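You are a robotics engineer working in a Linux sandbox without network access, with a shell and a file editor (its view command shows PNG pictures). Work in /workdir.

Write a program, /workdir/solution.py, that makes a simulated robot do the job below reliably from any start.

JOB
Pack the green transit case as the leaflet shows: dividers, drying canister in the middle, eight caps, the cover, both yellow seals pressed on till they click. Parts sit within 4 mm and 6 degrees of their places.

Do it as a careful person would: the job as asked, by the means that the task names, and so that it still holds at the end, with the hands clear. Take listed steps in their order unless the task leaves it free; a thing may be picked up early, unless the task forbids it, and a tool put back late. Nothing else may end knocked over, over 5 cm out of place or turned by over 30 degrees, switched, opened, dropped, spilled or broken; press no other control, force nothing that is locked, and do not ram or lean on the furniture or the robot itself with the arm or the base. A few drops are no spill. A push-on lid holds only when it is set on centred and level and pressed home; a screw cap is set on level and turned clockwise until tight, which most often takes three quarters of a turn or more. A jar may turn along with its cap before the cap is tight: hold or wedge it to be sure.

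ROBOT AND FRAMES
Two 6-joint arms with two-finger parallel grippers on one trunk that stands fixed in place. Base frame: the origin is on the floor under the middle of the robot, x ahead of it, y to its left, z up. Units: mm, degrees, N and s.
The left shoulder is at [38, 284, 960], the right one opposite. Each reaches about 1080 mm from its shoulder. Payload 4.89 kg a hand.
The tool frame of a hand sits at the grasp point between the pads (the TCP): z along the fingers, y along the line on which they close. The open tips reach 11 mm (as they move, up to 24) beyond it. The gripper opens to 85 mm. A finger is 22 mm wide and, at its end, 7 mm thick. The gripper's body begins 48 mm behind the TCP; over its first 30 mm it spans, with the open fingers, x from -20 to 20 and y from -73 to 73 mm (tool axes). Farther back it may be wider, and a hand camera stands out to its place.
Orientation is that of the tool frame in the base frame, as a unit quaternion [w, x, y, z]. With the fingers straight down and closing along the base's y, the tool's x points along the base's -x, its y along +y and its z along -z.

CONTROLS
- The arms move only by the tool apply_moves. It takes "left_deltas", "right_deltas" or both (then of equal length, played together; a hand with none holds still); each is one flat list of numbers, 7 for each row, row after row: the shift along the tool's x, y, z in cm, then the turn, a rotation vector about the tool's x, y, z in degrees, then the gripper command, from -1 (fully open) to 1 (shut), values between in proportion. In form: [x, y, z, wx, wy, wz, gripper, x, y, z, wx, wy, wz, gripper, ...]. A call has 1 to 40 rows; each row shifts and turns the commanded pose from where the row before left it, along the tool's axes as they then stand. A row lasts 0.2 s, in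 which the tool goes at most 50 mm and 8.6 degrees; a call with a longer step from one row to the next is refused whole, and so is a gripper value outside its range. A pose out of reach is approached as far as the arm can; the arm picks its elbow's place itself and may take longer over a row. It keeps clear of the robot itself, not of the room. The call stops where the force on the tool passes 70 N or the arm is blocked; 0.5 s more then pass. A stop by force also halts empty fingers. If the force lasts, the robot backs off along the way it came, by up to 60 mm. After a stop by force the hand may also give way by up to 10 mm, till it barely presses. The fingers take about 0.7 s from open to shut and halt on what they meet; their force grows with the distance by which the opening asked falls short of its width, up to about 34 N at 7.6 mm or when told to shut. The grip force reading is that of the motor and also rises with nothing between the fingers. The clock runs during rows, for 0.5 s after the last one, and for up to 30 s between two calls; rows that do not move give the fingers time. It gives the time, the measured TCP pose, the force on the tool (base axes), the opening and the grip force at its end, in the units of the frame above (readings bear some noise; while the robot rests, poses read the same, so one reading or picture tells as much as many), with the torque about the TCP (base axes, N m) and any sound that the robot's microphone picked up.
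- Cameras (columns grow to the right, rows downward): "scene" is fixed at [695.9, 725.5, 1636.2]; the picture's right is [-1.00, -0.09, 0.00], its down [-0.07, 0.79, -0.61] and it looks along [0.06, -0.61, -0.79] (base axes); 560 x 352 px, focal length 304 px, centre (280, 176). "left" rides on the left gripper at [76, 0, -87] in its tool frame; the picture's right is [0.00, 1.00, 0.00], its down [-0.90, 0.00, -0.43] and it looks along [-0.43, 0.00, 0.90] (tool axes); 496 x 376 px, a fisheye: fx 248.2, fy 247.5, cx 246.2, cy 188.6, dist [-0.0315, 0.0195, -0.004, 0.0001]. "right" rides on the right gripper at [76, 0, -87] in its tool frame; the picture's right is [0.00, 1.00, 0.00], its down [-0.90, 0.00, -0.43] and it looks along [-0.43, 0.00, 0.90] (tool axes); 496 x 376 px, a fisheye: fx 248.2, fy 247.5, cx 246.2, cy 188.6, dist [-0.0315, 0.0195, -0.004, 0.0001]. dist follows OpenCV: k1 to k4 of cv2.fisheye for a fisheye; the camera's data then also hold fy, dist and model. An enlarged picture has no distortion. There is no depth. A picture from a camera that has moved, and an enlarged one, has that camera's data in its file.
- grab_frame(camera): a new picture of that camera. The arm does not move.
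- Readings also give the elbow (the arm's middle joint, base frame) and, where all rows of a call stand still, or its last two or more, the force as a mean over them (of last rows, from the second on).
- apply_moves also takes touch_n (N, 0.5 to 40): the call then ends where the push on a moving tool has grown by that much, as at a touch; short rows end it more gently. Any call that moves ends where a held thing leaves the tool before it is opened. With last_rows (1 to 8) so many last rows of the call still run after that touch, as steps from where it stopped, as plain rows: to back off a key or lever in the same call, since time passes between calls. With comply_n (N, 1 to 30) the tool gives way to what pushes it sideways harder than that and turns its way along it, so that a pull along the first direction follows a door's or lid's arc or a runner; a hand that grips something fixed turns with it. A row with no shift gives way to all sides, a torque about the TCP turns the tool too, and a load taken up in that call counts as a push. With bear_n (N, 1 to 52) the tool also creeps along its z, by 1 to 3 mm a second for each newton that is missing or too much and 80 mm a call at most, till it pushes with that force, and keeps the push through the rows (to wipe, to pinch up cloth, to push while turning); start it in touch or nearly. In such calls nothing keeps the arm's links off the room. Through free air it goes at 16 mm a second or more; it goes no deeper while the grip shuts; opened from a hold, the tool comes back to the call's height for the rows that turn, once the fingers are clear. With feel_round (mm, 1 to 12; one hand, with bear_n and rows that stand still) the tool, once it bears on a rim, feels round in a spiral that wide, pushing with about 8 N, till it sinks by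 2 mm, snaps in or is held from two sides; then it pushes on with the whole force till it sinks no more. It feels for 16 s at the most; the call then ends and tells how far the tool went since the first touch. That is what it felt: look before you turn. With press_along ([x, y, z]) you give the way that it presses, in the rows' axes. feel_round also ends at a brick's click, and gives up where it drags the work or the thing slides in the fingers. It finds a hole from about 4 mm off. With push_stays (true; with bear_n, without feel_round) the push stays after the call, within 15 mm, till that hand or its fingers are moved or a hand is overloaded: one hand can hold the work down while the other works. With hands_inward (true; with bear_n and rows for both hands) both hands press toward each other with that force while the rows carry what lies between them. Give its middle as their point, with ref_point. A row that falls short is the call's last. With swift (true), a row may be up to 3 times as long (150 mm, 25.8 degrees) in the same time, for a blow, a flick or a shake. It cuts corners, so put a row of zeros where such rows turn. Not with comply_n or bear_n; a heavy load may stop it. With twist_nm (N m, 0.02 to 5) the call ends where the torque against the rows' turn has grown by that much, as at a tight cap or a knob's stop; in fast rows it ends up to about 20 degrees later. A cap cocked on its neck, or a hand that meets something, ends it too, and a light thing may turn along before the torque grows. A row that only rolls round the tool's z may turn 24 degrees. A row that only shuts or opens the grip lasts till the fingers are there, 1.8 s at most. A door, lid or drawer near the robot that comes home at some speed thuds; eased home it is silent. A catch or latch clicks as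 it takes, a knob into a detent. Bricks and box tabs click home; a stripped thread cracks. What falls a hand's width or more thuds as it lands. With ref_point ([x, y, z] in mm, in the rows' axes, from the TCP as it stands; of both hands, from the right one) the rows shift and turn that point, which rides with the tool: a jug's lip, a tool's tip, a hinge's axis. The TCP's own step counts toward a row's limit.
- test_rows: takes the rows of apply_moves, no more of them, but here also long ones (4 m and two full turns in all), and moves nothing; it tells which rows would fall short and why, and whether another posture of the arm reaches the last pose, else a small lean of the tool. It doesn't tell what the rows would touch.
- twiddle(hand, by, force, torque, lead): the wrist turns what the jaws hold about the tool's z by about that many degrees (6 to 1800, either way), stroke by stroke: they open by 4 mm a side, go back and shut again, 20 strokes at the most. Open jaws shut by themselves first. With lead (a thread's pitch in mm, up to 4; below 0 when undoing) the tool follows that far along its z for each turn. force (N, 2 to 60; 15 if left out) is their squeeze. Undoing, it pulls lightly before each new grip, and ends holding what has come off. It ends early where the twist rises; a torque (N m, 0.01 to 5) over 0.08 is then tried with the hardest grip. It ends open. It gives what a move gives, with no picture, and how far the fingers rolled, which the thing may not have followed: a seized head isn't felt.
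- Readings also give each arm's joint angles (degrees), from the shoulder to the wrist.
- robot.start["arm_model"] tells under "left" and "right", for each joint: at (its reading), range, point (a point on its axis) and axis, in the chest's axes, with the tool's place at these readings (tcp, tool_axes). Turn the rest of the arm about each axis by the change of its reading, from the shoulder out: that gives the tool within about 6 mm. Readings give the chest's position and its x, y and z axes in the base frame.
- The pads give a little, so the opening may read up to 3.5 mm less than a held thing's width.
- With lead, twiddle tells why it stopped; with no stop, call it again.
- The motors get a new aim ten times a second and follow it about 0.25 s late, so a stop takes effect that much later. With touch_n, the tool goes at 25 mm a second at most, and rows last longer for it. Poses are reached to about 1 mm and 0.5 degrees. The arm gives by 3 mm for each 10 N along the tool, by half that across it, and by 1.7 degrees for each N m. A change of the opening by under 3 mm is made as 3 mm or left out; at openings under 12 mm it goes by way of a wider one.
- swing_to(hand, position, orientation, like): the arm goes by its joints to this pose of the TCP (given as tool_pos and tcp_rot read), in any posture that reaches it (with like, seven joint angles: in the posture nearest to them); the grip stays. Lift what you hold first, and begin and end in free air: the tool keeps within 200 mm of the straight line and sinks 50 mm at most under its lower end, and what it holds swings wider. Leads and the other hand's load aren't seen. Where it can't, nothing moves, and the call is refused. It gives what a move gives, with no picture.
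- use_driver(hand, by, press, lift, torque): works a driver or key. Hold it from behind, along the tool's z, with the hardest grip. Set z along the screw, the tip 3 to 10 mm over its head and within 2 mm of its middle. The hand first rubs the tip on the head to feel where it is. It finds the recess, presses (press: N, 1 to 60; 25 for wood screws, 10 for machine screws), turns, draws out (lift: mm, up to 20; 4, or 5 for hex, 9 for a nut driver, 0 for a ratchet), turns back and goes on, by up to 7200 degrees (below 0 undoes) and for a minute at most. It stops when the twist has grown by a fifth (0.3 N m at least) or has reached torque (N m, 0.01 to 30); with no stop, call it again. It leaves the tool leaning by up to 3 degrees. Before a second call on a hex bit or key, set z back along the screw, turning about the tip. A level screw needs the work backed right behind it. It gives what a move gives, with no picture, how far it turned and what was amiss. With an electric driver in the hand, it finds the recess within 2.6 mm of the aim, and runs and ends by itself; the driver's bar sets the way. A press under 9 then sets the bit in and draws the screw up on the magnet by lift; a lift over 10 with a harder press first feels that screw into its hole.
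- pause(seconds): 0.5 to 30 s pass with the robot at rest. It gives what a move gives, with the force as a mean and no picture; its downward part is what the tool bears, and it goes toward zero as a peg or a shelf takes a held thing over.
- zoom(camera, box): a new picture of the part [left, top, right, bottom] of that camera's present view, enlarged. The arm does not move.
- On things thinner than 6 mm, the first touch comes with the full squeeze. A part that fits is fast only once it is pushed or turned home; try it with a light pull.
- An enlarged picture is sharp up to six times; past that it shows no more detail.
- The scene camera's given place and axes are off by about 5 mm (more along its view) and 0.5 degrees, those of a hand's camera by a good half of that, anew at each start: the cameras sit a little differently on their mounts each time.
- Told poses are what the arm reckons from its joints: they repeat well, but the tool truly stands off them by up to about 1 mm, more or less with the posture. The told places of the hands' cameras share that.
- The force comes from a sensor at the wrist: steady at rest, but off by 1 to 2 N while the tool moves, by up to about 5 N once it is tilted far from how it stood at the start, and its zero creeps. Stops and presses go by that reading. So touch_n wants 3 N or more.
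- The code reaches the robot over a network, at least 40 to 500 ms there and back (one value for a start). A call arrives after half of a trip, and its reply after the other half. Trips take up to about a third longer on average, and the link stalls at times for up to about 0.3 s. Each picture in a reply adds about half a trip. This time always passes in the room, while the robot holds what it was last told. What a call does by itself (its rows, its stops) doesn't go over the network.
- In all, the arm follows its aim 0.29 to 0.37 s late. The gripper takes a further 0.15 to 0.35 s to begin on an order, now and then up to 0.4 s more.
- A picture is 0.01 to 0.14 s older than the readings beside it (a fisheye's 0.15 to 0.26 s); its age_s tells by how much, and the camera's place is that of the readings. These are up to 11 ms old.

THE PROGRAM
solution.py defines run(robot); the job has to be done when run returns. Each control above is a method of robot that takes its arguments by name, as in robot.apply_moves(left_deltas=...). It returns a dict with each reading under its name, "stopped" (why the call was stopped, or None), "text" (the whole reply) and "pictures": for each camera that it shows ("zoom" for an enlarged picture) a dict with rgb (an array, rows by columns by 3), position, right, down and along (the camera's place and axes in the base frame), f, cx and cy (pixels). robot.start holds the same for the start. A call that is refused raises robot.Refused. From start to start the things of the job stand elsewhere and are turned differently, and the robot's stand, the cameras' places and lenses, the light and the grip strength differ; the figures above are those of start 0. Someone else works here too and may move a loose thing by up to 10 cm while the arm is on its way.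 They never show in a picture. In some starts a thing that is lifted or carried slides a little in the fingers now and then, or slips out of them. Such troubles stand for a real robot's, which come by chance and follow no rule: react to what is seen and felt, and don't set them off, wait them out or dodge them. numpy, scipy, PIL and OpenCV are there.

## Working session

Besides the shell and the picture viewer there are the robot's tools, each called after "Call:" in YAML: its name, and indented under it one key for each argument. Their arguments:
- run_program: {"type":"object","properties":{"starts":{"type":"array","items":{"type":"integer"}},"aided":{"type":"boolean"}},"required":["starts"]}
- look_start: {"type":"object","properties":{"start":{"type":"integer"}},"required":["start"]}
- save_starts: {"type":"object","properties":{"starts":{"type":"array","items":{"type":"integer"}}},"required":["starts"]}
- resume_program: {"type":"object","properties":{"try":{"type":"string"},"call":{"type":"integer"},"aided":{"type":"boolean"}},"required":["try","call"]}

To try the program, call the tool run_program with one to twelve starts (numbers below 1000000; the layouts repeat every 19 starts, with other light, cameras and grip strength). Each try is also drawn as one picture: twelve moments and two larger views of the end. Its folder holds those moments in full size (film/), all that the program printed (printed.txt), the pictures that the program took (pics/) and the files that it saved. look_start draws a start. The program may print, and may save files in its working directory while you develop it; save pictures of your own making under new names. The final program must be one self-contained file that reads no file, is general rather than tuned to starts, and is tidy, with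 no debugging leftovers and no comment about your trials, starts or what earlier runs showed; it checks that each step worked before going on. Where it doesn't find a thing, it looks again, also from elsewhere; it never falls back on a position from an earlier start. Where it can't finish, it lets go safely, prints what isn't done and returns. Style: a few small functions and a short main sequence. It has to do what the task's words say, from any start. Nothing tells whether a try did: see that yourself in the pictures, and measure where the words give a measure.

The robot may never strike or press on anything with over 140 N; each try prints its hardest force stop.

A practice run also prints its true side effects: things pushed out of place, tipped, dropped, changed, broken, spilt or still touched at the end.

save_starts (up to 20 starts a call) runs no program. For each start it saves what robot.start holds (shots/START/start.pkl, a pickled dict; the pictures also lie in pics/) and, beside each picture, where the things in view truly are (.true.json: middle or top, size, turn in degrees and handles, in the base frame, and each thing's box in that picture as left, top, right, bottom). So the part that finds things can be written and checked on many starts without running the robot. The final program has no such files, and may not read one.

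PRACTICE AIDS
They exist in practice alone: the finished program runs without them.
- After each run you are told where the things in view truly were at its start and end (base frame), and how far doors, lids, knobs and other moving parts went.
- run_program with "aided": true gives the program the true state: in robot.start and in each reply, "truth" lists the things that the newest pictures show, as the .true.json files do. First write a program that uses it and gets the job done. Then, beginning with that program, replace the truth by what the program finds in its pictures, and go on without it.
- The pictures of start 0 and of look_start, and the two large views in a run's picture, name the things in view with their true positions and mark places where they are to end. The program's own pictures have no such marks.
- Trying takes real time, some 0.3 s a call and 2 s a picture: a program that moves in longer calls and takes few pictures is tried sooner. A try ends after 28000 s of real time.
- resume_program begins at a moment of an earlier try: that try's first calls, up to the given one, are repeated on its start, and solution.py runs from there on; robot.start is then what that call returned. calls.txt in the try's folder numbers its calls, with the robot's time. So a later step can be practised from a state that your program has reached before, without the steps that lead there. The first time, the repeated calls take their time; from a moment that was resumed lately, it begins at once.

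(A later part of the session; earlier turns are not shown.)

```bash
cd /workdir/dev; cat p2.py
```

```text
# ---------------------------------------------------------------- moving

class Arm:
    def __init__(self, robot, side):
        self.robot, self.side = robot, side
        self.inward = 1 if side == "right" else -1
        self.base = np.add(robot.start["chest position"], robot.start["arm_model"][side]["point"][0])
        self.mount = np.eye(4)              # where the camera truly sits, seen from its told place
        self.opening = 85
        self.load = None                    # the part in the hand, placed in the tool frame
        self.read(robot.start)

    def read(self, reply):
        w, x, y, z = reply[self.side + "_tcp_rot"]
        self.tool = pose(reply[self.side + "_tool_pos"], Rotation.from_quat([x, y, z, w]).as_rotvec(degrees=True))
        self.width, self.reply = reply[self.side + "_width"], reply

    def held(self):
        return Thing(self.load.kind, self.tool @ self.load.place)

    def wrist(self, position, along):
        """The reach that is left at this pose, and the tool's x axis with the last joint at zero."""
        w = position - 242 * along - self.base
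        pan = np.arctan2(w[1], w[0]) - self.inward * np.arcsin(134 / max(np.hypot(w[0], w[1]), 135))
        normal = np.array([-np.sin(pan), np.cos(pan), 0])
        link = unit(np.cross(along, normal))
        w = w - 100 * link
        return 817 - np.linalg.norm(w - normal * (w @ normal)), -link

    def spare(self, tool):
        return self.wrist(tool[:3, 3], tool[:3, 2])[0]

    def roll(self, tool):
        zero = self.wrist(tool[:3, 3], tool[:3, 2])[1]
        return np.degrees(np.arctan2(np.cross(zero, tool[:3, 0]) @ tool[:3, 2], zero @ tool[:3, 0]))

    def pointing(self, position, along, roll):
        x = Rotation.from_rotvec(along * roll, degrees=True).apply(self.wrist(position, along)[1])
        tool = pose(position)
        tool[:3, :3] = np.column_stack([x, np.cross(along, x), along])
        return tool

    def viewing(self, point, distance, roll=0, tilt=0, swing=0):
        """A pose from which the camera sees the point, the hand tilted away from the shoulder."""
        heading = np.degrees(np.arctan2(*(point - self.base)[1::-1])) + swing
        along = (pose(turn=heading * UP) @ pose(turn=(0, 180 - tilt, 0)))[:3, 2]
        tool = pose(point)
        for _ in range(6):
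            tool = self.pointing(point - tool[:3, :3] @ (EYE + distance * SIGHT), along, roll)
        return self.aloft(tool)

    def aloft(self, tool):
        """The pose, lifted clear of the things on the bench and drawn within reach."""
        points = np.vstack([hand_points(self.opening), *([self.load.corners()] if self.load else [])])
        tool = raised(tool, max(CARRY - moved(tool, points)[:, 2].min(), 0))
        while self.spare(tool) < 6:
            tool = pose(3 * unit((self.base - tool[:3, 3]) * [1, 1, 0])) @ tool
        return tool

    def line(self, start, goal):
        """Poses that lead to the goal in steps that fit into a row, the last joint keeping within its range."""
        ends = np.array([np.r_[t[:3, 3], t[:3, 2], self.roll(t)] for t in (start, goal)])
        for count in range(int(apart(start, goal) / 45) + 1, 200):
            way = [self.pointing(p[:3], unit(p[3:6]), p[6]) for p in np.linspace(*ends, count + 1)]
            if np.linalg.norm(steps(way)[:, 3:], axis=1).max() < 8.4:
                return way[1:]

    def go(self, *goals, **options):
        """Move through the poses. Tells whether the arm got to the last one without being stopped."""
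        way = [self.tool]
        for goal in goals:
            way += self.line(way[-1], goal)
        rows = steps(way + way[-1:] * 2)
        for first in range(0, len(rows), 40):
            if not self.play(rows[first:first + 40], **options):
                return False
        return True

    def play(self, rows, **options):
        rows = np.column_stack([rows, np.full(len(rows), 1 - self.opening / 42.5)])
        self.read(self.robot.apply_moves(**{self.side + "_deltas": rows.ravel().tolist()}, **options))
        return not self.reply["stopped"]

    def grip(self, opening):
        self.opening = opening
        self.play(np.zeros((1, 6)))

    def travel(self, goal):
        """Go up, across and down to the goal."""
        start = self.aloft(self.tool)
        if not self.go(start, *map(self.aloft, self.line(start, goal)), goal):
            raise Trouble(f"the {self.side} arm was stopped on its way: {self.reply['stopped']}")

    def park(self):
        rest = self.pointing(np.array([500.0, -480 * self.inward, 1050]), -UP, 0)
        if apart(rest, self.tool) > 20:
            self.travel(rest)

    def look(self, *where, **how):
        """Take a picture, from a new viewing pose if one is given."""
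        if where:
            self.opening = 0 if self.load else 85
            self.travel(self.viewing(*where, **how))
        return View(self.robot.grab_frame(camera=self.side)["pictures"][self.side], self)


def steps(way):
    """Shifts (cm) and turns (degrees) from each pose to the next, in its own frame."""
    changes = np.linalg.inv(way[:-1]) @ way[1:]
    return np.hstack([changes[:, :3, 3] / 10, Rotation.from_matrix(changes[:, :3, :3]).as_rotvec(degrees=True)])


# ---------------------------------------------------------------- choosing a grasp

def grasp(kind, tilt):
    """The tool's pose in the frame of the part, with the hand tilted about the line on which it closes."""
    a = np.radians(tilt)
    tips = pose((11 * np.cos(a) * tilt / 60, 0, kind.grip[1] + 11 * abs(np.sin(a))), (0, 180 - tilt, 0))
    return tips @ pose((0, 0, -24))


def awkwardness(arm, tool, opening, things, views=()):
    """How much speaks against this pose of the hand: infinite if it is out of reach or touches something."""
    spare, roll = min(arm.spare(tool), arm.spare(raised(tool, 70))), abs(arm.roll(tool))
    if spare < 8 or roll > 168:
        return np.inf
    points, margins = moved(tool, hand_points(opening)), 3 + 0.1 * (24 - hand_points(opening)[:, 2])
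    low = points[:, 2] < BENCH + 135
    points, margins = points[low], margins[low]
    room = np.min([(points[:, 2] - BENCH) / margins, *(t.distance(points) / margins for t in things)])
    if room < 0.7:
        return np.inf
    free = np.max([np.zeros(len(points)), *(v.shows("bench", points) for v in views)], axis=0)
    doubt = ((1 - free) * (BENCH + 135 - points[:, 2])).sum() / 1000 if views else 0
    return max(40 - spare, 0) / 8 + roll / 150 + 5 * max(2 - room, 0) + doubt


def easiest(arm, thing, hold, opening, things, views=()):
    """Of the turns that leave the part the same, the one that suits the hand best: (cost, turned place)."""
    near = [t for t in things if apart(t.place, thing.place) < 260]
    places = [thing.place @ pose(turn=a * UP) for a in thing.kind.turns]
    return min(((awkwardness(arm, p @ hold, opening, near, views), p) for p in places), key=lambda c: c[0])


def plan(arms, thing, target, things, views):
    """Choose arm and tilt for taking the part to its target. Gives the arm, the grasp and both turned places."""
    options = []
    for tilt in sorted(TILTS, key=abs):
        if options and min(o[0] for o in options) < abs(tilt) / 8:
            break
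        for arm in arms:
            hold = grasp(thing.kind, tilt)
            cost, source = easiest(arm, thing, hold, thing.kind.grip[0] + 22, things, views)
            if cost < np.inf:
                more, goal = easiest(arm, target, hold, thing.kind.grip[0] + 12, things)
                crossing = max(arm.inward * source[1, 3], 0) / 150
                twist = abs(arm.roll(source @ hold) - arm.roll(goal @ hold)) * abs(tilt) / 3000
                options.append((cost + more + crossing + twist + abs(tilt) / 8, arm, hold, source, goal))
    best = min(options, key=lambda o: o[0], default=(np.inf,))
    if best[0] == np.inf:
        raise Trouble(f"no hand can take the {thing.kind.name} to its place")
    return best[1:]
```

```bash
cd /workdir/dev; cat p3.py; cat wrap.py; cat mk.sh; cat lib.py
```

```text
# ---------------------------------------------------------------- the job

class Packer:
    def __init__(self, robot):
        self.arms = [Arm(robot, "right"), Arm(robot, "left")]
        self.case = self.rack = None
        self.loose, self.packed, self.views = [], [], []

    def contents(self):
        return [Thing(kind, self.case.place @ seat) for kind, seat in self.packed if self.case.kind is CASE or kind is SEAL]

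    def things(self):
        return [self.case, self.rack, *self.contents(), *self.loose]

    def other(self, arm):
        return self.arms[arm is self.arms[0]]

    def survey(self):
        """Picture the whole bench."""
        self.views = []
        for arm in self.arms:
            for y in (50, 260, 470):
                self.views.append(arm.look(np.array([790, -arm.inward * y, BENCH]), 460))
            arm.park()

    def calibrate(self):
        """Work out how each camera sits on its hand, from pictures of the case taken all round."""
        for arm in self.arms:
            views = [arm.look(self.case.middle(), 240, roll, 22) for roll in (-100, -10, 80, 165)]
            arm.park()
            for _ in range(2):
                self.case.place, quality = fit(CASE, self.case.place, views + [v for v in self.views if v.arm is arm],
                                               [3, 3, 0, 0, 0, 3], calibrate=arm)
            if quality < 0.45:
                raise Trouble("the case does not look the same from all sides")

    def find_case(self):
        covers = [] if self.case and self.case.kind is CLOSED else find(COVER, self.views, [])
        cases = find(self.case.kind if self.case else CASE, self.views, covers)
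        if not cases:
            raise Trouble("the case is not to be seen")
        if self.case and cases[0].place[:3, 0] @ self.case.place[:3, 0] < 0:
            cases[0].place = cases[0].place @ pose(turn=180 * UP)
        self.case = cases[0]

    def take_stock(self):
        self.survey()
        self.find_case()
        if not self.rack:
            self.calibrate()
            places = detect(RACK, self.views, standing(RACK), [self.case], 3)
            rack = best_fits(FULL_RACK, [p @ pose(turn=a * UP) for p in places for a in HALF_TURNS], self.views)[0]
            self.rack = Thing(RACK, rack.place)
            self.loose = [Thing(kind, rack.place @ slot) for kind, slot in SLOTS]
        self.loose = [t for t in self.loose if t.kind in (BROWN, WHITE)]
        for kind in (COVER, CANISTER, CAP, SEAL):
            count = sum(k is kind for k, _ in LEAFLET) - sum(k is kind for k, _ in self.packed)
            if count:
                self.loose += find(kind, self.views, [self.case, *self.loose], count)

    def fetch(self, kind, seat):
        """Pick up a part of this kind. Gives the arm and the seat, turned to suit the hand."""
        thing = min((t for t in self.loose if t.kind is kind), key=lambda t: apart(t.place, self.case.place), default=None)
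        if not thing:
            raise Trouble(f"no {kind.name} is to be seen")
        others = [t for t in self.things() if t is not thing]
        arm, hold, thing.place, goal = plan(self.arms, thing, Thing(kind, self.case.place @ seat), others, self.views)
        self.other(arm).park()
        arm.opening = kind.grip[0] + 22
        tool = thing.place @ hold
        arm.travel(tool @ pose((0, 0, (CARRY - BENCH - kind.grip[1]) / tool[2, 2])))
        for back in (28, 0, None):
            thing.place, quality = fit(kind, thing.place, [arm.look()], [3, 3, 0, 0, 0, 0 if kind.round else 2])
            if quality < 0.2:
                raise Trouble(f"the {kind.name} is not where it was")
            if back is not None and not arm.go(thing.place @ hold @ pose((0, 0, -back)), touch_n=6):
                raise Trouble(f"the hand touched something on its way down to the {kind.name}")
        arm.grip(0)
        if not -4.5 < arm.width - kind.grip[0] < 3:
            raise Trouble(f"the fingers did not close on the {kind.name}")
        self.loose.remove(thing)
        arm.load = Thing(kind, np.linalg.inv(arm.tool) @ thing.place)
        return arm, np.linalg.inv(self.case.place) @ goal

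    def watch(self, arm, seat):
        """Bring the other hand's camera to where it sees the held part and the case from the side."""
        helper, place = self.other(arm), self.case.place @ seat
        point = place[:3, 3] + arm.load.kind.mouth * UP
        hand = moved(arm.tool, hand_points(0))

        def merit(tool):
            room = np.linalg.norm(moved(tool, hand_points(85))[::4, None] - hand[::4], axis=2).min()
            return min(room, 90) + 70 * min(abs(unit(moved(tool, EYE) - point) @ place[:3, 1]), 0.6)

        helper.opening = 85
        helper.travel(max((helper.viewing(point, 310, roll, 55, swing)
                           for swing in (0, -20, 20, -40, 40) for roll in (-110, 110)), key=merit))

    def measure(self, arm, helper=None):
        """Update the places of the case and of the part in the hand."""
        own, kind = arm.look(), arm.load.kind
        views = [own]

        def fit_case(views, slack=(2, 2, 0, 0, 0, 1.5)):
            return fit(self.case.kind, self.case.place, views, slack, hiders=[arm.held(), *self.contents()])

        def fit_load(views, slack=(3, 0.4, 3, 0.5, 4, 0.5)):
            return fit(kind, arm.held().place, views, slack, pivot=arm.tool @ pose((0, 0, 14)))

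        if helper:
            side, anchor = helper.look(), fit_load if kind is COVER else fit_case
            side.clear = side.without(fingers(arm.width), arm.tool)
            side.told = anchor([own])[0] @ np.linalg.inv(anchor([side], (2, 2, 2, 0.3, 0.5, 0.5))[0]) @ side.told
            views.append(side)
        place, quality = fit_load(views)
        arm.load.place = np.linalg.inv(arm.tool) @ place
        self.case.place, case_quality = fit_case(views)
        if quality < 0.25:
            raise Trouble(f"the {kind.name} has shifted in the hand")
        if case_quality < 0.4:
            raise Trouble("the case is not where it was")

    def put(self, arm, seat):
        kind, helper = arm.load.kind, self.other(arm)

        def above(height):
            return raised(self.case.place @ seat @ np.linalg.inv(arm.load.place), height)

        arm.travel(arm.aloft(above(0)))
        self.watch(arm, seat)
        self.measure(arm, helper)
        arm.go(above(kind.mouth + 10), touch_n=6)
        self.measure(arm, helper)
        heights = np.r_[np.arange(kind.mouth + 4, kind.mouth - 6, -1.2), np.arange(kind.mouth - 6, 4, -4), np.arange(4, -1, -1.2)]
        arm.go(*map(above, heights), touch_n=5)
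        if kind is SEAL:
            arm.play(np.zeros((15, 6)), bear_n=28, press_along=(-UP @ arm.tool[:3, :3]).tolist())
        if arm.tool[2, 3] - above(0)[2, 3] > 3:
            print("stuck", kind.name, round(arm.tool[2, 3] - above(0)[2, 3], 1))
        arm.grip(kind.grip[0] + 12)
        arm.load = None
        arm.go(arm.aloft(arm.tool))
        self.packed.append((kind, seat))
        if kind is COVER:
            self.case.kind = CLOSED
        helper.look()

    def recover(self):
        for arm in self.arms:
            if arm.load and arm.width < arm.load.kind.grip[0] / 2:
                arm.load = None
            if not arm.load:
                arm.grip(max(arm.opening, 40))
            arm.park()
        self.take_stock()


def run(robot):
    packer = Packer(robot)
    for arm in packer.arms:
        arm.park()
    packer.take_stock()
    for kind, seat in LEAFLET:
        arm = None
        for _ in range(2):
            try:
                if not (arm and arm.load):
                    arm, turned = packer.fetch(kind, seat)
                packer.put(arm, turned)
                break
            except Trouble as trouble:
                print(str(trouble)[:60])
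                packer.recover()
        if arm and arm.load:
            return
    for arm in packer.arms:
        arm.park()


# ======================= DEV ONLY
import pickle, time, traceback, sys, functools
np.set_printoptions(precision=1, suppress=True, linewidth=200)
LOG = []; STATE = dict(n=0, t=0, truth=[], pics=0)
def log(*a): LOG.append('%d t%.0f ' % (STATE['n'], STATE['t']) + ' '.join(str(x) for x in a))
def show(T): return np.r_[T[:3, 3], Rotation.from_matrix(T[:3, :3]).as_euler('xyz', degrees=True)]
NAME = {CASE: 'transit case', CLOSED: 'transit case', COVER: 'transit case cover', BROWN: 'brown divider', WHITE: 'white divider', CAP: 'white-banded cap', CANISTER: 'drying canister', SEAL: 'yellow seal'}
def vs_truth(kind, place):
    c = moved(place, kind.middle); L = [t for t in STATE['truth'] if t['name'] == NAME.get(kind)]
    if not L: return ''
    t = min(L, key=lambda t: np.linalg.norm(np.array(t['centre']) - c))
    d = c - t['centre']
    if kind in (CASE, CLOSED): d[2] = 0
    return 'err %s yaw %s tilt %s' % (d, t['yaw'], t['tilt'])
class Spy:
    def __init__(s, r): s.r = r; s.start = r.start; s.Refused = r.Refused; STATE['truth'] = r.start.get('truth', [])
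    def __getattr__(s, name):
        def f(**k):
            r = getattr(s.r, name)(**k); STATE['n'] += 1; STATE['t'] = r.get('t', STATE['t'])
            if r.get('truth'): STATE['truth'] = r['truth']
            if name != 'grab_frame':
                side = 'left' if 'left_deltas' in k else 'right'
                o = {a: b for a, b in k.items() if 'deltas' not in a}
                extra = [w for w in r['text'].replace('\n', '. ').split('. ') if any(x in w for x in ('sound', 'click', 'thud', 'short', 'reach', 'heard', 'slid', 'felt', 'left the'))]
                if o or r['stopped'] or extra:
                    log('   ', side[0], o, np.array(r[side + '_tool_pos']), 'F', np.array(r[side + '_contact_force']), 'M', r[side + '_torque'], 'w', r[side + '_width'], (r['stopped'] or '')[:70], extra or '')
            return r
        return f
VIEWS = []; FITS = []
_vi = View.__init__
def vi(self, picture, arm, *a, **k):
    _vi(self, picture, arm, *a, **k); self.id = len(VIEWS)
    VIEWS.append(dict(n=STATE['n'], pic=picture, side=arm.side, tool=arm.tool, width=arm.width, truth=STATE['truth']))
View.__init__ = vi
_fit = fit
def fit(kind, place, views, slack, *a, **k):
    T, q = _fit(kind, place, views, slack, *a, **k)
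    FITS.append(dict(n=STATE['n'], kind=[n for n, v in globals().items() if v is kind][0], start=place, end=T, q=q, slack=slack, a=a, pivot=k.get('pivot'),
                     views=[(v.id, v.told, v.arm.mount) for v in views], hiders=[([n for n, v in globals().items() if v is t.kind][0], t.place) for t in k.get('hiders', ())]))
    if len(views) < 3 or k.get('calibrate'):
        log('  fit#%d' % (len(FITS) - 1), kind.name, [v.id for v in views], 'q%.2f' % q, 'd', show(np.linalg.inv(place) @ T), 'yaw%.1f' % show(T)[5], vs_truth(kind, T))
    return T, q
_plan = plan
def plan(arms, thing, *a, **k):
    r = _plan(arms, thing, *a, **k); arm, hold, src, goal = r[:4]
    log('PLAN', thing.kind.name, thing.place[:3, 3], arm.side, 'tilt', round(np.degrees(np.arctan2(hold[0, 2], -hold[2, 2]))), 'roll', round(arm.roll(src @ hold)), round(arm.roll(goal @ hold)), 'to', goal[:3, 3])
    return r
_ti = Trouble.__init__
def ti(self, *a): _ti(self, *a); log('TROUBLE', *a)
Trouble.__init__ = ti
_ts = Packer.take_stock
def ts(self, *a, **k):
    try: return _ts(self, *a, **k)
    finally:
        for t in self.loose: log(' stock', t.kind.name, show(t.place), vs_truth(t.kind, t.place))
Packer.take_stock = ts
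_grip = Arm.grip
def grip(self, o):
    _grip(self, o); log('  grip', o, 'w', self.width, 'F', np.array(self.reply[self.side + '_contact_force']), ('held z %.1f' % self.held().place[2, 3]) if self.load else '')
Arm.grip = grip
_run = run
def run(robot):
    t0 = time.process_time()
    try: _run(Spy(robot))
    except Exception: log(traceback.format_exc()); print(traceback.format_exc()[-300:])
    finally:
        log('cpu', round(time.process_time() - t0))
        open('log.txt', 'w').write('\n'.join(LOG) + '\n'); pickle.dump(dict(views=VIEWS, fits=FITS), open('data.pkl', 'wb'))
#!/bin/bash
cd /workdir/dev; cat p1.py p2.py p3.py > sol.py
if [ "$1" = final ]; then cp sol.py ../solution.py; else cat sol.py wrap.py > ../solution.py; fi
python3 -c "import sys; sys.path.insert(0,'/workdir'); import solution" && wc -l sol.py
import pickle,sys,time
exec(open('/workdir/dev/p1.py').read()+open('/workdir/dev/p2.py').read())
np.set_printoptions(precision=2,suppress=True,linewidth=200)
NAME={CASE:'transit case',COVER:'transit case cover',BROWN:'brown divider',WHITE:'white divider',CAP:'white-banded cap',CANISTER:'drying canister',SEAL:'yellow seal'}
def show(T): return np.r_[T[:3,3],Rotation.from_matrix(T[:3,:3]).as_euler('xyz',degrees=True)]
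class FA: pass
COL={'bench':(90,130,200),'green':(40,130,40),'white':(255,255,255),'black':(0,0,0),'orange':(255,60,0),'yellow':(255,255,0)}
def paint(v): return (sum(v.colours[c][...,None]*np.array(COL[c]) for c in COL)*(0.5+0.5*v.clear[...,None])).astype(np.uint8)
class Data:
    def __init__(s,run):
        s.d=pickle.load(open(f'/workdir/runs/{run}/data.pkl','rb')); s.fits=s.d['fits']; s.mount={}
        for f in s.fits:
            for i,t,m in f['views']: s.mount[s.d['views'][i]['side']]=m
    def view(s,i,told=None):
        r=s.d['views'][i]; a=FA(); a.side=r['side']; a.tool=r['tool']; a.width=r['width']; a.mount=s.mount.get(a.side,np.eye(4)); a.load=None
        v=View(r['pic'],a); v.truth=r['truth']; v.n=r['n']
        if told is not None: v.told=told
        return v
    def draw(s,k,scale=4,half=60,place=None):
        f=s.fits[k]; kind=globals()[f['kind']]; place=f['end'] if place is None else place
        return [overlay(kind,place,s.view(i,t),scale,half,[Thing(globals()[n],p) for n,p in f['hiders']]) for i,t,m in f['views']]
def overlay(kind,place,v,scale=4,half=60,hiders=(),painted=False):
    c=v.pixels(moved(place,kind.middle)).round().astype(int); o=c-half
    src=paint(v) if painted else v.lens['rgb']
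    im=cv2.warpAffine(src,np.array([[scale,0,-o[0]*scale],[0,scale,-o[1]*scale]],float),(2*half*scale,2*half*scale),flags=cv2.INTER_CUBIC)
    im=np.clip(255*(im/255.)**0.7,0,255).astype(np.uint8)
    mask=np.min([v.clear,*(v.without(t.kind.solids,t.place) for t in hiders)],axis=0)
    e=outline(kind,place,v,mask,2)
    for r in e:
        p=v.pixels(moved(place,r[:3])); ok=r[7]>0 and abs((p-r[3:5])@r[5:7])<1.2
        cv2.circle(im,tuple(((p-o)*scale).round().astype(int).tolist()),1,(0,255,0) if ok else (255,0,0),-1)
    return im
def save(ims,cols=3,name='a.png'):
    h=max(i.shape[0] for i in ims); w=max(i.shape[1] for i in ims); M=np.zeros(((len(ims)+cols-1)//cols*h,cols*w,3),np.uint8)
    for k,i in enumerate(ims): M[k//cols*h:k//cols*h+i.shape[0],k%cols*w:k%cols*w+i.shape[1]]=i
    cv2.imwrite('/workdir/dev/'+name,M[...,::-1])
```

```bash
cd /workdir; ls runs; cat runs/008_start0/log.txt | head -120
```

```text
002_start1
003_start6
004_start6
005_start6
006_start1
006_start13
006_start4
007_start1
007_start4
007_start7
008_start0
008_start10
008_start11
008_start12
008_start13
008_start14
008_start2
008_start3
008_start5
008_start6
008_start8
008_start9
25 t61   fit#8 case [6, 7, 8, 9, 0, 1, 2] q0.93 d [-1.4  0.6  0.   0.   0.  -0.1] yaw76.6 err [0.5 0.  0. ] yaw 77.0 tilt 0
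25 t61   fit#9 case [6, 7, 8, 9, 0, 1, 2] q0.93 d [-0.  0.  0.  0.  0.  0.] yaw76.6 err [0.5 0.  0. ] yaw 77.0 tilt 0
34 t86   fit#10 case [10, 11, 12, 13, 3, 4, 5] q0.90 d [-0.1 -0.1  0.   0.   0.  -0.1] yaw76.4 err [ 0.5 -0.1  0. ] yaw 77.0 tilt 0
34 t86   fit#11 case [10, 11, 12, 13, 3, 4, 5] q0.89 d [-0.  0.  0.  0.  0. -0.] yaw76.4 err [ 0.5 -0.1  0. ] yaw 77.0 tilt 0
34 t86  stock brown divider [658.5 174.6 744.    0.    0.  -89.9] err [ 0.5 -0.4  0. ] yaw -90.0 tilt 0
34 t86  stock brown divider [703.5 174.7 744.    0.    0.  -89.9] err [ 0.5 -0.3  0. ] yaw -90.0 tilt 0
34 t86  stock white divider [748.5 174.8 744.    0.    0.  -89.9] err [ 0.5 -0.2  0. ] yaw -90.0 tilt 0
34 t86  stock white divider [793.5 174.8 744.    0.    0.  -89.9] err [ 1.5 -0.2  0. ] yaw -90.0 tilt 0
34 t86  stock cover [736.4 425.9 740.    0.    0.  105.5] err [ 1.4 -1.1 -0.6] yaw 106.0 tilt 0
34 t86  stock canister [ 660.4 -355.8  740.     0.     0.     0. ] err [ 1.4  1.2 -0.2] yaw 6.0 tilt 0
34 t86  stock cap [1004.8 -310.3  740.     0.     0.     0. ] err [-1.2  0.7 -0.2] yaw 44.0 tilt 0
34 t86  stock cap [ 891.  -446.7  740.     0.     0.     0. ] err [-1.   1.3 -0.2] yaw -19.0 tilt 0
34 t86  stock cap [ 846.  -361.1  740.     0.     0.     0. ] err [-0.   0.9 -0.2] yaw -23.0 tilt 0
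34 t86  stock cap [ 924.2 -244.7  740.     0.     0.     0. ] err [-0.8  0.3 -0.2] yaw -126.0 tilt 0
34 t86  stock cap [ 631.9 -133.7  740.     0.     0.     0. ] err [ 0.9  0.3 -0.2] yaw -77.0 tilt 0
34 t86  stock cap [ 650.5 -471.1  740.     0.     0.     0. ] err [ 1.5  0.9 -0.2] yaw 95.0 tilt 0
34 t86  stock cap [659.7 -20.  740.    0.    0.    0. ] err [ 0.7 -0.  -0.2] yaw 171.0 tilt 0
34 t86  stock cap [ 792.7 -271.5  740.     0.     0.     0. ] err [ 0.7  0.5 -6.2] yaw -90.0 tilt 0
34 t86  stock seal [ 782.1 -425.3  740.     0.     0.     0. ] err [-132.9 -291.3    0. ] yaw -173.0 tilt 0
34 t86  stock seal [ 915.  -134.5  740.     0.     0.     0. ] err [-0.  -0.5  0. ] yaw -173.0 tilt 0
34 t86 PLAN brown divider [703.5 174.7 744. ] left tilt 8 roll 83 84 to [769.7 -17.8 746. ]
36 t105   fit#46 brown divider [14] q0.73 d [ 1.2 -0.1  0.   0.   0.  -0.4] yaw-90.3 err [ 0.3 -1.5  0. ] yaw -90.0 tilt 0
37 t110     l {'touch_n': 6} [703.3 179.7 821.5] F [-0.2 -0.1  0.4] M [0.03, -0.03, 0.02] w 25.6  
38 t110   fit#47 brown divider [15] q0.77 d [-1.4  0.   0.   0.   0.   0.1] yaw-90.2 err [ 0.4 -0.1  0. ] yaw -90.0 tilt 0
39 t112     l {'touch_n': 6} [703.5 176.4 793.7] F [-0.1  0.2  0.4] M [0.0, -0.01, 0.03] w 25.6  
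40 t112   fit#48 brown divider [16] q0.86 d [-0.2  0.   0.   0.   0.   0.1] yaw-90.1 err [0.4 0.2 0. ] yaw -90.0 tilt 0
41 t114   grip 0 w 2.9 F [-0.8  0.   0.5] 
45 t121   fit#49 case [17] q0.89 d [-0.3  0.5  0.   0.   0.  -0.1] yaw76.3 err [-0.1 -0.3  0. ] yaw 77.0 tilt 0
45 t121   fit#50 case [18] q0.94 d [ 0.8 -0.1 -0.8  0.5  0.1 -0. ] yaw76.4 err [1.1 0.6 0. ] yaw 77.0 tilt 0
45 t121   fit#51 brown divider [17, 18] q0.96 d [ 0.2  0.4 -2.  -0.3  0.   0. ] yaw-103.7 err [ 0.1  0.3 -1.9] yaw -103.0 tilt 0
45 t121   fit#52 case [17, 18] q0.92 d [-0.3  0.5  0.   0.   0.  -0.1] yaw76.3 err [-0.  -0.3  0. ] yaw 77.0 tilt 0
46 t126     l {'touch_n': 6} [769.1 -16.4 853.8] F [ 0.1 -0.2  0.6] M [0.04, 0.02, 0.02] w 2.9  
48 t126   fit#53 case [19] q0.92 d [ 0.1 -0.3  0.   0.   0.   0.1] yaw76.4 err [ 0.3 -0.2  0. ] yaw 77.0 tilt 0
48 t126   fit#54 case [20] q0.92 d [ 1.  -0.7 -0.3  0.2  0.   0.1] yaw76.4 err [1.  0.6 0. ] yaw 77.0 tilt 0
48 t126   fit#55 brown divider [19, 20] q0.96 d [ 0.1  0.  -0.1 -0.1 -0.1  0.1] yaw-103.6 err [ 0.5 -0.  -2. ] yaw -103.0 tilt 1
48 t126   fit#56 case [19, 20] q0.93 d [ 0.1 -0.3  0.   0.   0.   0.1] yaw76.4 err [ 0.3 -0.2  0. ] yaw 77.0 tilt 0
49 t133     l {'touch_n': 5} [769.9 -15.7 796.5] F [-1.  -0.6  0.6] M [-0.05, 0.02, 0.06] w 2.9  
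50 t134   grip 15 w 14.7 F [-0.1  0.2  1. ] held z 744.6
52 t136 PLAN brown divider [658.5 174.6 744. ] left tilt 8 roll 83 84 to [813.2 -28.5 746. ]
55 t144   fit#57 brown divider [22] q0.81 d [ 0.8 -0.   0.   0.   0.  -0.3] yaw-90.2 err [ 0.4 -1.2  0. ] yaw -90.0 tilt 0
56 t149     l {'touch_n': 6} [659.  179.6 821.2] F [-0.2  0.   0.9] M [0.03, -0.01, 0.02] w 25.0  
57 t149   fit#58 brown divider [23] q0.85 d [-1.4 -0.2  0.   0.   0.   0.1] yaw-90.1 err [0.3 0.2 0. ] yaw -90.0 tilt 0
58 t152     l {'touch_n': 6} [658.  177.4 793.6] F [-0.4  0.2  0.7] M [0.0, -0.03, 0.02] w 25.0  
59 t152   fit#59 brown divider [24] q0.83 d [-0.4  0.2  0.   0.   0.   0. ] yaw-90.1 err [0.5 0.6 0. ] yaw -90.0 tilt 0
60 t154   grip 0 w 2.9 F [-0.3  0.2  0.6] 
64 t161   fit#60 case [25] q0.85 d [-0.  -0.2  0.   0.   0.  -0. ] yaw76.4 err [ 0.5 -0.3  0. ] yaw 76.0 tilt 0
64 t161   fit#61 case [26] q0.89 d [ 0.9 -0.6 -0.5  0.1 -0.   0.1] yaw76.5 err [1.1 0.4 0. ] yaw 76.0 tilt 0
64 t161   fit#62 brown divider [25, 26] q0.94 d [ 0.9  0.1 -1.8 -0.2  0.1 -0.4] yaw-103.8 err [ 1.   0.5 -1.7] yaw -104.0 tilt 0
64 t161   fit#63 case [25, 26] q0.89 d [-0.  -0.2  0.   0.   0.  -0. ] yaw76.4 err [ 0.5 -0.3  0. ] yaw 76.0 tilt 0
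65 t165     l {'touch_n': 6} [813.  -25.8 853.5] F [0.3 0.1 0.8] M [0.01, 0.05, 0.02] w 2.9  
67 t165   fit#64 case [27] q0.92 d [ 0.5 -0.1  0.   0.   0.  -0.1] yaw76.3 err [0.8 0.2 0. ] yaw 76.0 tilt 0
67 t165   fit#65 case [28] q0.90 d [ 0.9 -0.4 -0.4  0.  -0.   0.1] yaw76.5 err [1.1 0.4 0. ] yaw 76.0 tilt 0
67 t165   fit#66 brown divider [27, 28] q0.94 d [-0.5 -0.1 -0.1 -0.2 -0.1 -0.1] yaw-103.9 err [ 0.4 -0.3 -2. ] yaw -104.0 tilt 1
67 t165   fit#67 case [27, 28] q0.93 d [ 0.5 -0.1  0.   0.   0.  -0.1] yaw76.3 err [0.8 0.1 0. ] yaw 76.0 tilt 0
68 t172     l {'touch_n': 5} [813.9 -25.  796.1] F [-1.   0.   0.9] M [0.04, -0.05, 0.07] w 2.9  
69 t173   grip 15 w 14.7 F [-0.6  0.2  1.2] held z 744.5
71 t175 PLAN white divider [793.5 174.8 744. ] left tilt 0 roll -99 -7 to [797.1  -1.  746. ]
74 t187   fit#68 white divider [30] q0.33 d [ 1.2  1.3  0.   0.   0.  -0.1] yaw90.0 err [0.2 1.  0. ] yaw -90.0 tilt 0
75 t191     l {'touch_n': 6} [792.  175.5 820. ] F [-0.3  0.3  0.4] M [-0.03, -0.04, 0.01] w 25.0  
76 t191   fit#69 white divider [31] q0.54 d [-1.1  0.4  0.   0.   0.  -0.2] yaw89.8 err [-0.1 -0.1  0. ] yaw -90.0 tilt 0
77 t194     l {'touch_n': 6} [791.8 175.5 791.7] F [-0.2  0.1  1.2] M [-0.01, -0.04, 0.0] w 25.0  
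78 t194   fit#70 white divider [32] q0.62 d [0.1 0.3 0.  0.  0.  0.1] yaw89.9 err [-0.4 -0.   0. ] yaw -90.0 tilt 0
79 t196   grip 0 w 2.9 F [-0.2  0.1  1.1] 
83 t207   fit#71 case [33] q0.87 d [-0.4  0.9  0.   0.   0.   0.1] yaw76.4 err [-0.2 -0.1  0. ] yaw 76.0 tilt 0
83 t207   fit#72 case [34] q0.90 d [ 0.8  0.4  0.4 -0.   0.4  0.1] yaw76.5 err [0.6 1.2 0. ] yaw 76.0 tilt 0
83 t207   fit#73 white divider [33, 34] q0.96 d [-0.7 -0.1 -1.6 -0.4  0.1 -0.2] yaw-13.9 err [-0.2  0.7 -1.4] yaw 166.0 tilt 0
83 t207   fit#74 case [33, 34] q0.90 d [-0.4  0.9  0.   0.   0.   0.1] yaw76.4 err [-0.2 -0.1  0. ] yaw 76.0 tilt 0
84 t211     l {'touch_n': 6} [797.3  -2.3 851.3] F [-0.2  0.3  0.8] M [-0.02, -0.03, 0.02] w 2.9  
86 t211   fit#75 case [35] q0.93 d [0.4 0.2 0.  0.  0.  0.1] yaw76.5 err [-0.4  0.4  0. ] yaw 76.0 tilt 0
86 t211   fit#76 case [36] q0.92 d [ 1.4 -0.4  0.8  0.   0.   0.1] yaw76.6 err [0.5 1.2 0. ] yaw 76.0 tilt 0
86 t211   fit#77 white divider [35, 36] q0.91 d [-0.2  0.3 -0.1  0.1 -0.1  0. ] yaw-13.4 err [ 0.1  0.7 -2.2] yaw 167.0 tilt 1
86 t211   fit#78 case [35, 36] q0.94 d [0.4 0.2 0.  0.  0.  0.1] yaw76.5 err [-0.4  0.4  0. ] yaw 76.0 tilt 0
87 t218     l {'touch_n': 5} [797.2  -1.7 794.4] F [-0.3  0.2  0.7] M [-0.02, -0.04, 0.01] w 2.9  
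88 t220   grip 15 w 14.7 F [-0.2  0.2  0.9] held z 744.9
90 t222 PLAN white divider [748.5 174.8 744. ] left tilt 0 roll 81 -10 to [785.4 -44.5 746. ]
93 t232   fit#79 white divider [38] q0.33 d [ 0.  -0.5  0.   0.   0.  -0.2] yaw-90.1 err [-0.  -0.2  0. ] yaw -90.0 tilt 0
94 t237     l {'touch_n': 6} [747.6 175.  820.1] F [-0.3  0.6  0.7] M [-0.06, -0.05, 0.0] w 25.0  
95 t237   fit#80 white divider [39] q0.38 d [-0.3  0.3  0.   0.   0.   0.1] yaw-90.0 err [0.3 0.1 0. ] yaw -90.0 tilt 0
96 t240     l {'touch_n': 6} [748.7 174.9 792.1] F [0.  0.4 0.9] M [-0.05, -0.01, 0.0] w 25.0  
97 t240   fit#81 white divider [40] q0.36 d [ 0.   0.4  0.   0.   0.  -0.1] yaw-90.0 err [0.7 0.1 0. ] yaw -90.0 tilt 0
98 t242   grip 0 w 2.9 F [-0.4  0.3  1. ] 
102 t252   fit#82 case [41] q0.92 d [-0.4 -0.7  0.   0.   0.  -0. ] yaw76.5 err [ 0.2 -0.2  0. ] yaw 76.0 tilt 0
102 t252   fit#83 case [42] q0.92 d [ 0.7 -0.8  0.5 -0.   0.3 -0.1] yaw76.5 err [0.6 1.  0. ] yaw 76.0 tilt 0
102 t252   fit#84 white divider [41, 42] q0.88 d [ 0.4  0.3 -1.6 -0.4  0.  -0.4] yaw-14.1 err [-0.1  0.  -1.9] yaw -14.0 tilt 0
102 t252   fit#85 case [41, 42] q0.93 d [-0.4 -0.7  0.   0.   0.  -0. ] yaw76.5 err [ 0.2 -0.2  0. ] yaw 76.0 tilt 0
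103 t256     l {'touch_n': 6} [785.5 -45.6 852.6] F [-0.2  0.2  1.5] M [-0.02, -0.03, 0.01] w 2.9  
105 t256   fit#86 case [43] q0.92 d [ 0.1  0.7  0.   0.   0.  -0. ] yaw76.5 err [-0.4  0.1  0. ] yaw 76.0 tilt 0
105 t256   fit#87 case [44] q0.92 d [ 1.1 -0.   0.8 -0.   0.1  0.1] yaw76.6 err [0.5 0.9 0. ] yaw 76.0 tilt 0
105 t256   fit#88 white divider [43, 44] q0.91 d [-0.4  0.  -0.2 -0.1 -0.1 -0. ] yaw-13.1 err [-0.6  0.2 -2.2] yaw -13.0 tilt 0
105 t256   fit#89 case [43, 44] q0.93 d [ 0.1  0.7  0.   0.   0.  -0. ] yaw76.5 err [-0.4  0.1  0. ] yaw 76.0 tilt 0
106 t263     l {'touch_n': 5} [785.5 -45.1 795.1] F [-0.4  0.8  0.9] M [-0.12, -0.06, 0.0] w 2.9  
107 t265   grip 15 w 14.7 F [-0.2  0.5  1. ] held z 745.3
109 t267 PLAN canister [ 660.4 -355.8  740. ] right tilt 0 roll -67 3 to [790.6 -22.9 746. ]
112 t276   fit#90 canister [46] q0.82 d [-2.3  0.   0.   0.   0.  -0. ] yaw60.0 err [ 0.2 -0.7 -0.2] yaw 6.0 tilt 0
113 t279     r {'touch_n': 6} [ 658.9 -358.   851.9] F [0.  0.4 0.5] M [-0.06, 0.0, -0.02] w 40.0  
114 t279   fit#91 canister [47] q0.74 d [ 0.  -0.1  0.   0.   0.  -0. ] yaw60.0 err [ 0.3 -0.8 -0.2] yaw 6.0 tilt 0
115 t282     r {'touch_n': 6} [ 659.3 -358.3  823.9] F [-0.3  0.4  0.3] M [-0.08, -0.05, -0.01] w 40.0  
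116 t282   fit#92 canister [48] q0.67 d [-0.2 -0.1  0.   0.   0.  -0. ] yaw60.0 err [ 0.3 -1.  -0.2] yaw 6.0 tilt 0
117 t284   grip 0 w 17.9 F [-0.1  0.5  0.6] 
121 t295   fit#93 case [49] q0.96 d [ 0.  -0.7  0.   0.   0.   0.1] yaw76.6 err [ 0.2 -0.   0. ] yaw 76.0 tilt 0
121 t295   fit#94 case [50] q0.90 d [-0.4 -2.1 -2.3  0.5 -0.2 -0.2] yaw76.3 err [ 1.7 -1.   0. ] yaw 76.0 tilt 0
121 t295   fit#95 canister [49, 50] q0.78 d [-0.1  0.2  0.6  0.2 -0.6  0. ] yaw17.1 err [-0.1 -0.2  0.3] yaw -37.0 tilt 1
121 t295   fit#96 case [49, 50] q0.94 d [ 0.  -0.7  0.   0.   0.   0.1] yaw76.6 err [ 0.2 -0.1  0. ] yaw 76.0 tilt 0
122 t300     r {'touch_n': 6} [792.5 -23.7 885.7] F [ 0.   0.4 -0.2] M [-0.07, 0.0, -0.02] w 17.9  
124 t300   fit#97 case [51] q0.98 d [-0.4  0.   0.   0.   0.   0. ] yaw76.6 err [ 0.1 -0.5  0. ] yaw 76.0 tilt 0
124 t300   fit#98 case [52] q0.87 d [-0.3 -1.1 -1.   0.2  0.  -0.3] yaw76.3 err [ 1.3 -0.6  0. ] yaw 76.0 tilt 0
124 t300   fit#99 canister [51, 52] q0.80 d [ 0.2 -0.  -0.3  0.1  0.1  0. ] yaw16.2 err [-0.5 -0.8 -0.3] yaw -37.0 tilt 0
124 t300   fit#100 case [51, 52] q0.94 d [-0.4 -0.   0.   0.   0.  -0. ] yaw76.6 err [ 0.2 -0.5  0. ] yaw 76.0 tilt 0
125 t306     r {'touch_n': 5} [791.6 -22.9 829.8] F [-0.2  0.5  2.3] M [-0.09, -0.01, -0.02] w 17.9  
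126 t308   grip 29.5 w 29.4 F [0.1 0.5 0.6] held z 745.0
128 t309 PLAN cap [659.7 -20.  740. ] right tilt 0 roll 8 7 to [757.8  30.8 746. ]
131 t319   fit#101 cap [54] q0.66 d [-1.4  0.3  0.   0.   0.   0. ] yaw15.0 err [-0.8 -0.1 -0.2] yaw 171.0 tilt 0
132 t322     r {'touch_n': 6} [658.8 -20.1 856.2] F [-0.1  0.3  0.7] M [-0.04, 0.01, -0.02] w 36.5  
133 t322   fit#102 cap [55] q0.64 d [-0.5 -0.1  0.   0.   0.   0. ] yaw15.0 err [-1.2 -0.4 -0.2] yaw 171.0 tilt 0
134 t324     r {'touch_n': 6} [657.7 -20.2 827.4] F [0.3 0.4 0.5] M [-0.07, 0.05, -0.01] w 36.5  
135 t324   fit#103 cap [56] q0.58 d [ 0.3 -0.   0.   0.   0.   0. ] yaw15.0 err [-0.9 -0.3 -0.2] yaw 171.0 tilt 0
136 t326   grip 0 w 14.7 F [0.4 0.2 0.7] 
140 t335   fit#104 case [57] q0.95 d [ 0.4 -0.1  0.   0.   0.  -0. ] yaw76.6 err [ 0.3 -0.1  0. ] yaw 76.0 tilt 0
140 t335   fit#105 case [58] q0.86 d [ 0.1 -0.9 -1.9  0.3 -0.1 -0. ] yaw76.5 err [ 1.2 -0.6  0. ] yaw 76.0 tilt 0
140 t335   fit#106 cap [57, 58] q0.78 d [ 1.2 -0.9 -0.1 -0.3 -1.5  0. ] yaw16.4 err [ 0.  -1.1 -0.2] yaw 172.0 tilt 0
```

View /workdir/start0/pics/000_scene.png

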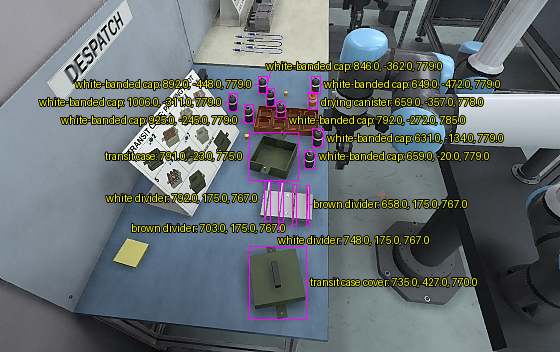

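```bash
cd /workdir/runs; grep -B3 -A2 "left the" 00[78]*/log.txt | cut -c1-230 | head -60; grep -h "heard" 00[78]*/log.txt | cut -c1-260 | head; grep -h "bear_n" 00[78]*/log.txt | cut -c1-260 | head -30
```

```text
007_start1/log.txt-221 t566     r {'touch_n': 6} [ 748.1 -487.8  853.9] F [0.4 0.1 0.8] M [-0.01, 0.03, -0.01] w 36.8  
007_start1/log.txt-222 t568     r {'touch_n': 6} [ 747.7 -488.   828.9] F [0.8 0.2 0.9] M [-0.03, 0.1, -0.01] w 36.8  
007_start1/log.txt-223 t570   grip 0 w 14.5 F [ 0.2 -0.1  0.7] 
007_start1/log.txt:224 t572     r {} [ 760.7 -405.4  954.5] F [0.7 0.5 0.9] M [-0.05, 0.08, -0.03] w 0.0 stopped in row 6 (right hand): the held thing left the tool; the comma ['heard: thud', 'stopped in row 6 (right hand): the he
007_start1/log.txt:224 t572 TROUBLE the right arm was stopped on its way: stopped in row 6 (right hand): the held thing left the tool; the commanded pose is now the measured one
007_start1/log.txt-224 t572 Traceback (most recent call last):
007_start1/log.txt-  File "solution.py", line 773, in run
--
007_start1/log.txt-    ~~~~~~~~~~^^^^^^^^^^^^^^^^^^^^^
007_start1/log.txt-  File "solution.py", line 495, in travel
007_start1/log.txt-    raise Trouble(f"the {self.side} arm was stopped on its way: {self.reply['stopped']}")
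007_start1/log.txt:<run_path>.Trouble: the right arm was stopped on its way: stopped in row 6 (right hand): the held thing left the tool; the commanded pose is now the measured one
007_start1/log.txt-
007_start1/log.txt-224 t572 cpu 41
--
008_start11/log.txt-134 t376     r {'touch_n': 6} [ 654.4 -209.1  827.8] F [-0.5 -0.3  0.5] M [0.02, -0.08, 0.01] w 36.4  
008_start11/log.txt-135 t376   fit#103 cap [56] q0.52 d [ 0. -0.  0.  0.  0.  0.] yaw-30.0 err [-0.5  0.6 -0.2] yaw -25.0 tilt 0
008_start11/log.txt-136 t379   grip 0 w 14.8 F [-0.3 -0.2  0.4] 
008_start11/log.txt:137 t381     r {} [ 676.  -179.6  952.5] F [-0.1 -0.1 -0.2] M [-0.01, -0.02, 0.01] w 0.0 stopped in row 5 (right hand): the held thing left the tool; the comma ['stopped in row 5 (right hand): the held thing le
008_start11/log.txt:137 t381 TROUBLE the right arm was stopped on its way: stopped in row 5 (right hand): the held thing left the tool; the commanded pose is now the measured one
008_start11/log.txt-138 t383   grip 40 w 40.0 F [-0.1 -0.4 -0.2] 
008_start11/log.txt-140 t389   grip 85 w 85.2 F [-0.2  0.6  0.6] 
--
008_start11/log.txt-    ~~~~~~~~~~^^^^^^^^^^^^^^^^^^^^^
008_start11/log.txt-  File "solution.py", line 497, in travel
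008_start11/log.txt-    raise Trouble(f"the {self.side} arm was stopped on its way: {self.reply['stopped']}")
008_start11/log.txt:<run_path>.Trouble: the right arm was stopped on its way: stopped in row 5 (right hand): the held thing left the tool; the commanded pose is now the measured one
008_start11/log.txt-
008_start11/log.txt-During handling of the above exception, another exception occurred:
--
008_start14/log.txt-286 t621     l {'touch_n': 6} [797.2 325.2 805.3] F [0.2 0.7 0.2] M [-0.06, 0.04, 0.01] w 38.0  
008_start14/log.txt-287 t621   fit#191 cover [120] q0.88 d [-0.2  0.2  0.   0.   0.   0.1] yaw-17.2 err [ 0.4  0.5 -0.6] yaw 163.0 tilt 0
008_start14/log.txt-288 t623   grip 0 w 16.0 F [0.5 0.6 1. ] 
008_start14/log.txt:289 t624     l {} [797.2 277.7 930.2] F [-0.1  0.8  0.5] M [-0.09, 0.02, 0.0] w 0.0 stopped in row 5 (left hand): the held thing left the tool; the comman ['stopped in row 5 (left hand): the held thing left the
008_start14/log.txt:289 t624 TROUBLE the left arm was stopped on its way: stopped in row 5 (left hand): the held thing left the tool; the commanded pose is now the measured one
008_start14/log.txt-290 t626   grip 40 w 40.0 F [ 0.7 -1.  -0.9] 
008_start14/log.txt-291 t627   grip 40 w 40.0 F [0.3 0.2 0.1] 
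--
008_start14/log.txt-    ~~~~~~~~~~^^^^^^^^^^^^^^^^^^^^^
008_start14/log.txt-  File "solution.py", line 497, in travel
008_start14/log.txt-    raise Trouble(f"the {self.side} arm was stopped on its way: {self.reply['stopped']}")
008_start14/log.txt:<run_path>.Trouble: the left arm was stopped on its way: stopped in row 5 (left hand): the held thing left the tool; the commanded pose is now the measured one
008_start14/log.txt-
008_start14/log.txt-During handling of the above exception, another exception occurred:
224 t572     r {} [ 760.7 -405.4  954.5] F [0.7 0.5 0.9] M [-0.05, 0.08, -0.03] w 0.0 stopped in row 6 (right hand): the held thing left the tool; the comma ['heard: thud', 'stopped in row 6 (right hand): the held thing left the tool; the commanded pose is now
317 t674     r {} [782.6  73.2 833.4] F [-1.2  0.1 -0.8] M [-0.01, -0.19, 0.07] w 28.4  ['heard: thud']
336 t714     r {'bear_n': 28, 'press_along': [0.022623846053828965, -0.002860486282668228, 0.9997399557924845]} [ 785.2 -123.3  822.5] F [-9.6 -1.5 28. ] M [-0.09, 0.14, 0.06] w 16.5  ['heard: snap']
360 t814     r {'bear_n': 28, 'press_along': [-0.014349686038075057, 0.0024936832361844934, 0.9998939284016711]} [718.7 -25.  826.1] F [-7.6 -1.1 28.2] M [-0.09, 0.11, -0.02] w 16.8  ['heard: snap']
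341 t867     l {} [858.1   2.6 824.6] F [0.6 0.5 0.4] M [-0.06, 0.08, 0.0] w 28.0  ['heard: thud']
336 t705     r {'bear_n': 28, 'press_along': [0.03680883444023879, 0.00827528832520465, 0.9992880612267349]} [ 803.5 -109.9  825.4] F [-7.5 -2.2 28.1] M [-0.12, 0.25, 0.02] w 16.5  ['heard: snap']
317 t796     r {} [773.2  76.1 822.4] F [0.1 0.  0. ] M [0.0, 0.0, 0.02] w 28.3  ['heard: thud']
317 t742     r {} [819.2   1.2 833.2] F [ 0.   0.2 -0.4] M [-0.04, -0.01, 0.03] w 28.3  ['heard: thud']
316 t730     r {'bear_n': 28, 'press_along': [0.15667574250743174, 0.0031337148319502267, 0.9876451242936891]} [815.8  74.2 823.2] F [ 2.  11.3 22.5] M [-0.01, 0.18, -0.05] w 16.3  
336 t772     r {'bear_n': 28, 'press_along': [0.029341213697503338, -0.004851507640023702, 0.9995576802027868]} [ 770.  -113.6  822. ] F [-7.4 -2.3 27.8] M [-0.15, 0.16, 0.02] w 16.6  
316 t673     r {'bear_n': 28, 'press_along': [-0.25896093636722706, 0.0010779622713207454, 0.9658871939482121]} [782.6  73.3 833.5] F [-6.8  8.5 18.1] M [-0.06, -0.01, 0.0] w 16.8  ["right hand out of reach, approached as far as the arm can: row 6 (row 6: the 
336 t714     r {'bear_n': 28, 'press_along': [0.022623846053828965, -0.002860486282668228, 0.9997399557924845]} [ 785.2 -123.3  822.5] F [-9.6 -1.5 28. ] M [-0.09, 0.14, 0.06] w 16.5  ['heard: snap']
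316 t681     r {'bear_n': 28, 'press_along': [0.15530499693387517, 0.0037253672097663504, 0.9878595444528143]} [822.8  75.6 823.5] F [ 1.6 12.7 14.9] M [0.04, 0.15, -0.02] w 16.4  
336 t722     r {'bear_n': 28, 'press_along': [-0.13293240956980693, -0.010436809038571887, 0.9910701526648139]} [ 811.7 -124.5  832.3] F [-7.4 -6.9 27.5] M [-0.02, 0.25, 0.06] w 16.4  
340 t771     r {'bear_n': 28, 'press_along': [0.2634496928125741, -0.004093167528070547, 0.9646644521990783]} [906.   15.3 836.4] F [ 7.4  1.9 25.8] M [0.11, -0.29, -0.02] w 16.8  
360 t814     r {'bear_n': 28, 'press_along': [-0.014349686038075057, 0.0024936832361844934, 0.9998939284016711]} [718.7 -25.  826.1] F [-7.6 -1.1 28.2] M [-0.09, 0.11, -0.02] w 16.8  ['heard: snap']
340 t865     l {'bear_n': 28, 'press_along': [-0.23460281391239957, -0.0006206423648479481, 0.972091114303304]} [858.2   2.6 824.4] F [-9.6  7.4 23.9] M [-0.07, 0.35, -0.03] w 16.5  
381 t972     r {'bear_n': 28, 'press_along': [-0.10040282366686597, -0.005357644796952443, 0.9949324442603882]} [ 852.6 -198.7  824.4] F [ -4.2 -11.2  14.5] M [-0.09, 0.22, 0.06] w 16.5  
316 t682     r {'bear_n': 28, 'press_along': [-0.009158377704542572, -0.008011829654574648, 0.9999259646110839]} [739.7  17.3 836.3] F [-5.2 -0.8 28.3] M [-0.14, 0.21, -0.02] w 16.8  
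336 t726     r {'bear_n': 28, 'press_along': [0.015859393910296782, 0.012826744923413633, 0.9997919554784728]} [ 775.9 -174.3  837.3] F [-5.4 -7.7 27.3] M [-0.02, 0.22, 0.03] w 16.8  
316 t665     r {'bear_n': 28, 'press_along': [0.03250255254339339, -0.007162121756069706, 0.9994459905818401]} [808.2  84.  834.7] F [-1.3  6.9 27.6] M [-0.05, 0.15, -0.01] w 16.8  
336 t705     r {'bear_n': 28, 'press_along': [0.03680883444023879, 0.00827528832520465, 0.9992880612267349]} [ 803.5 -109.9  825.4] F [-7.5 -2.2 28.1] M [-0.12, 0.25, 0.02] w 16.5  ['heard: snap']
316 t793     r {'bear_n': 28, 'press_along': [-0.004354450248153173, -0.004132223132040527, 0.99998198158518]} [773.5  75.7 823.1] F [-5.1 11.2 26.4] M [0.1, 0.15, -0.04] w 16.4  
336 t840     r {'bear_n': 28, 'press_along': [0.014146763915239866, -0.0003103677858259102, 0.9998998813594109]} [ 762.9 -120.5  822.3] F [-7.1 -2.3 26.6] M [-0.14, 0.21, 0.01] w 16.8  
316 t739     r {'bear_n': 28, 'press_along': [-0.0070551358768763065, -0.0014942405727323416, 0.9999739958133259]} [819.3   1.1 833.2] F [-5.7  5.5 27. ] M [-0.06, 0.16, -0.01] w 16.4  
336 t785     r {'bear_n': 28, 'press_along': [0.01836231215930708, 0.001674028458483438, 0.9998299971099511]} [ 825.6 -194.2  837.6] F [-6.5 -1.9 27.7] M [-0.05, 0.29, 0.05] w 16.8  
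```

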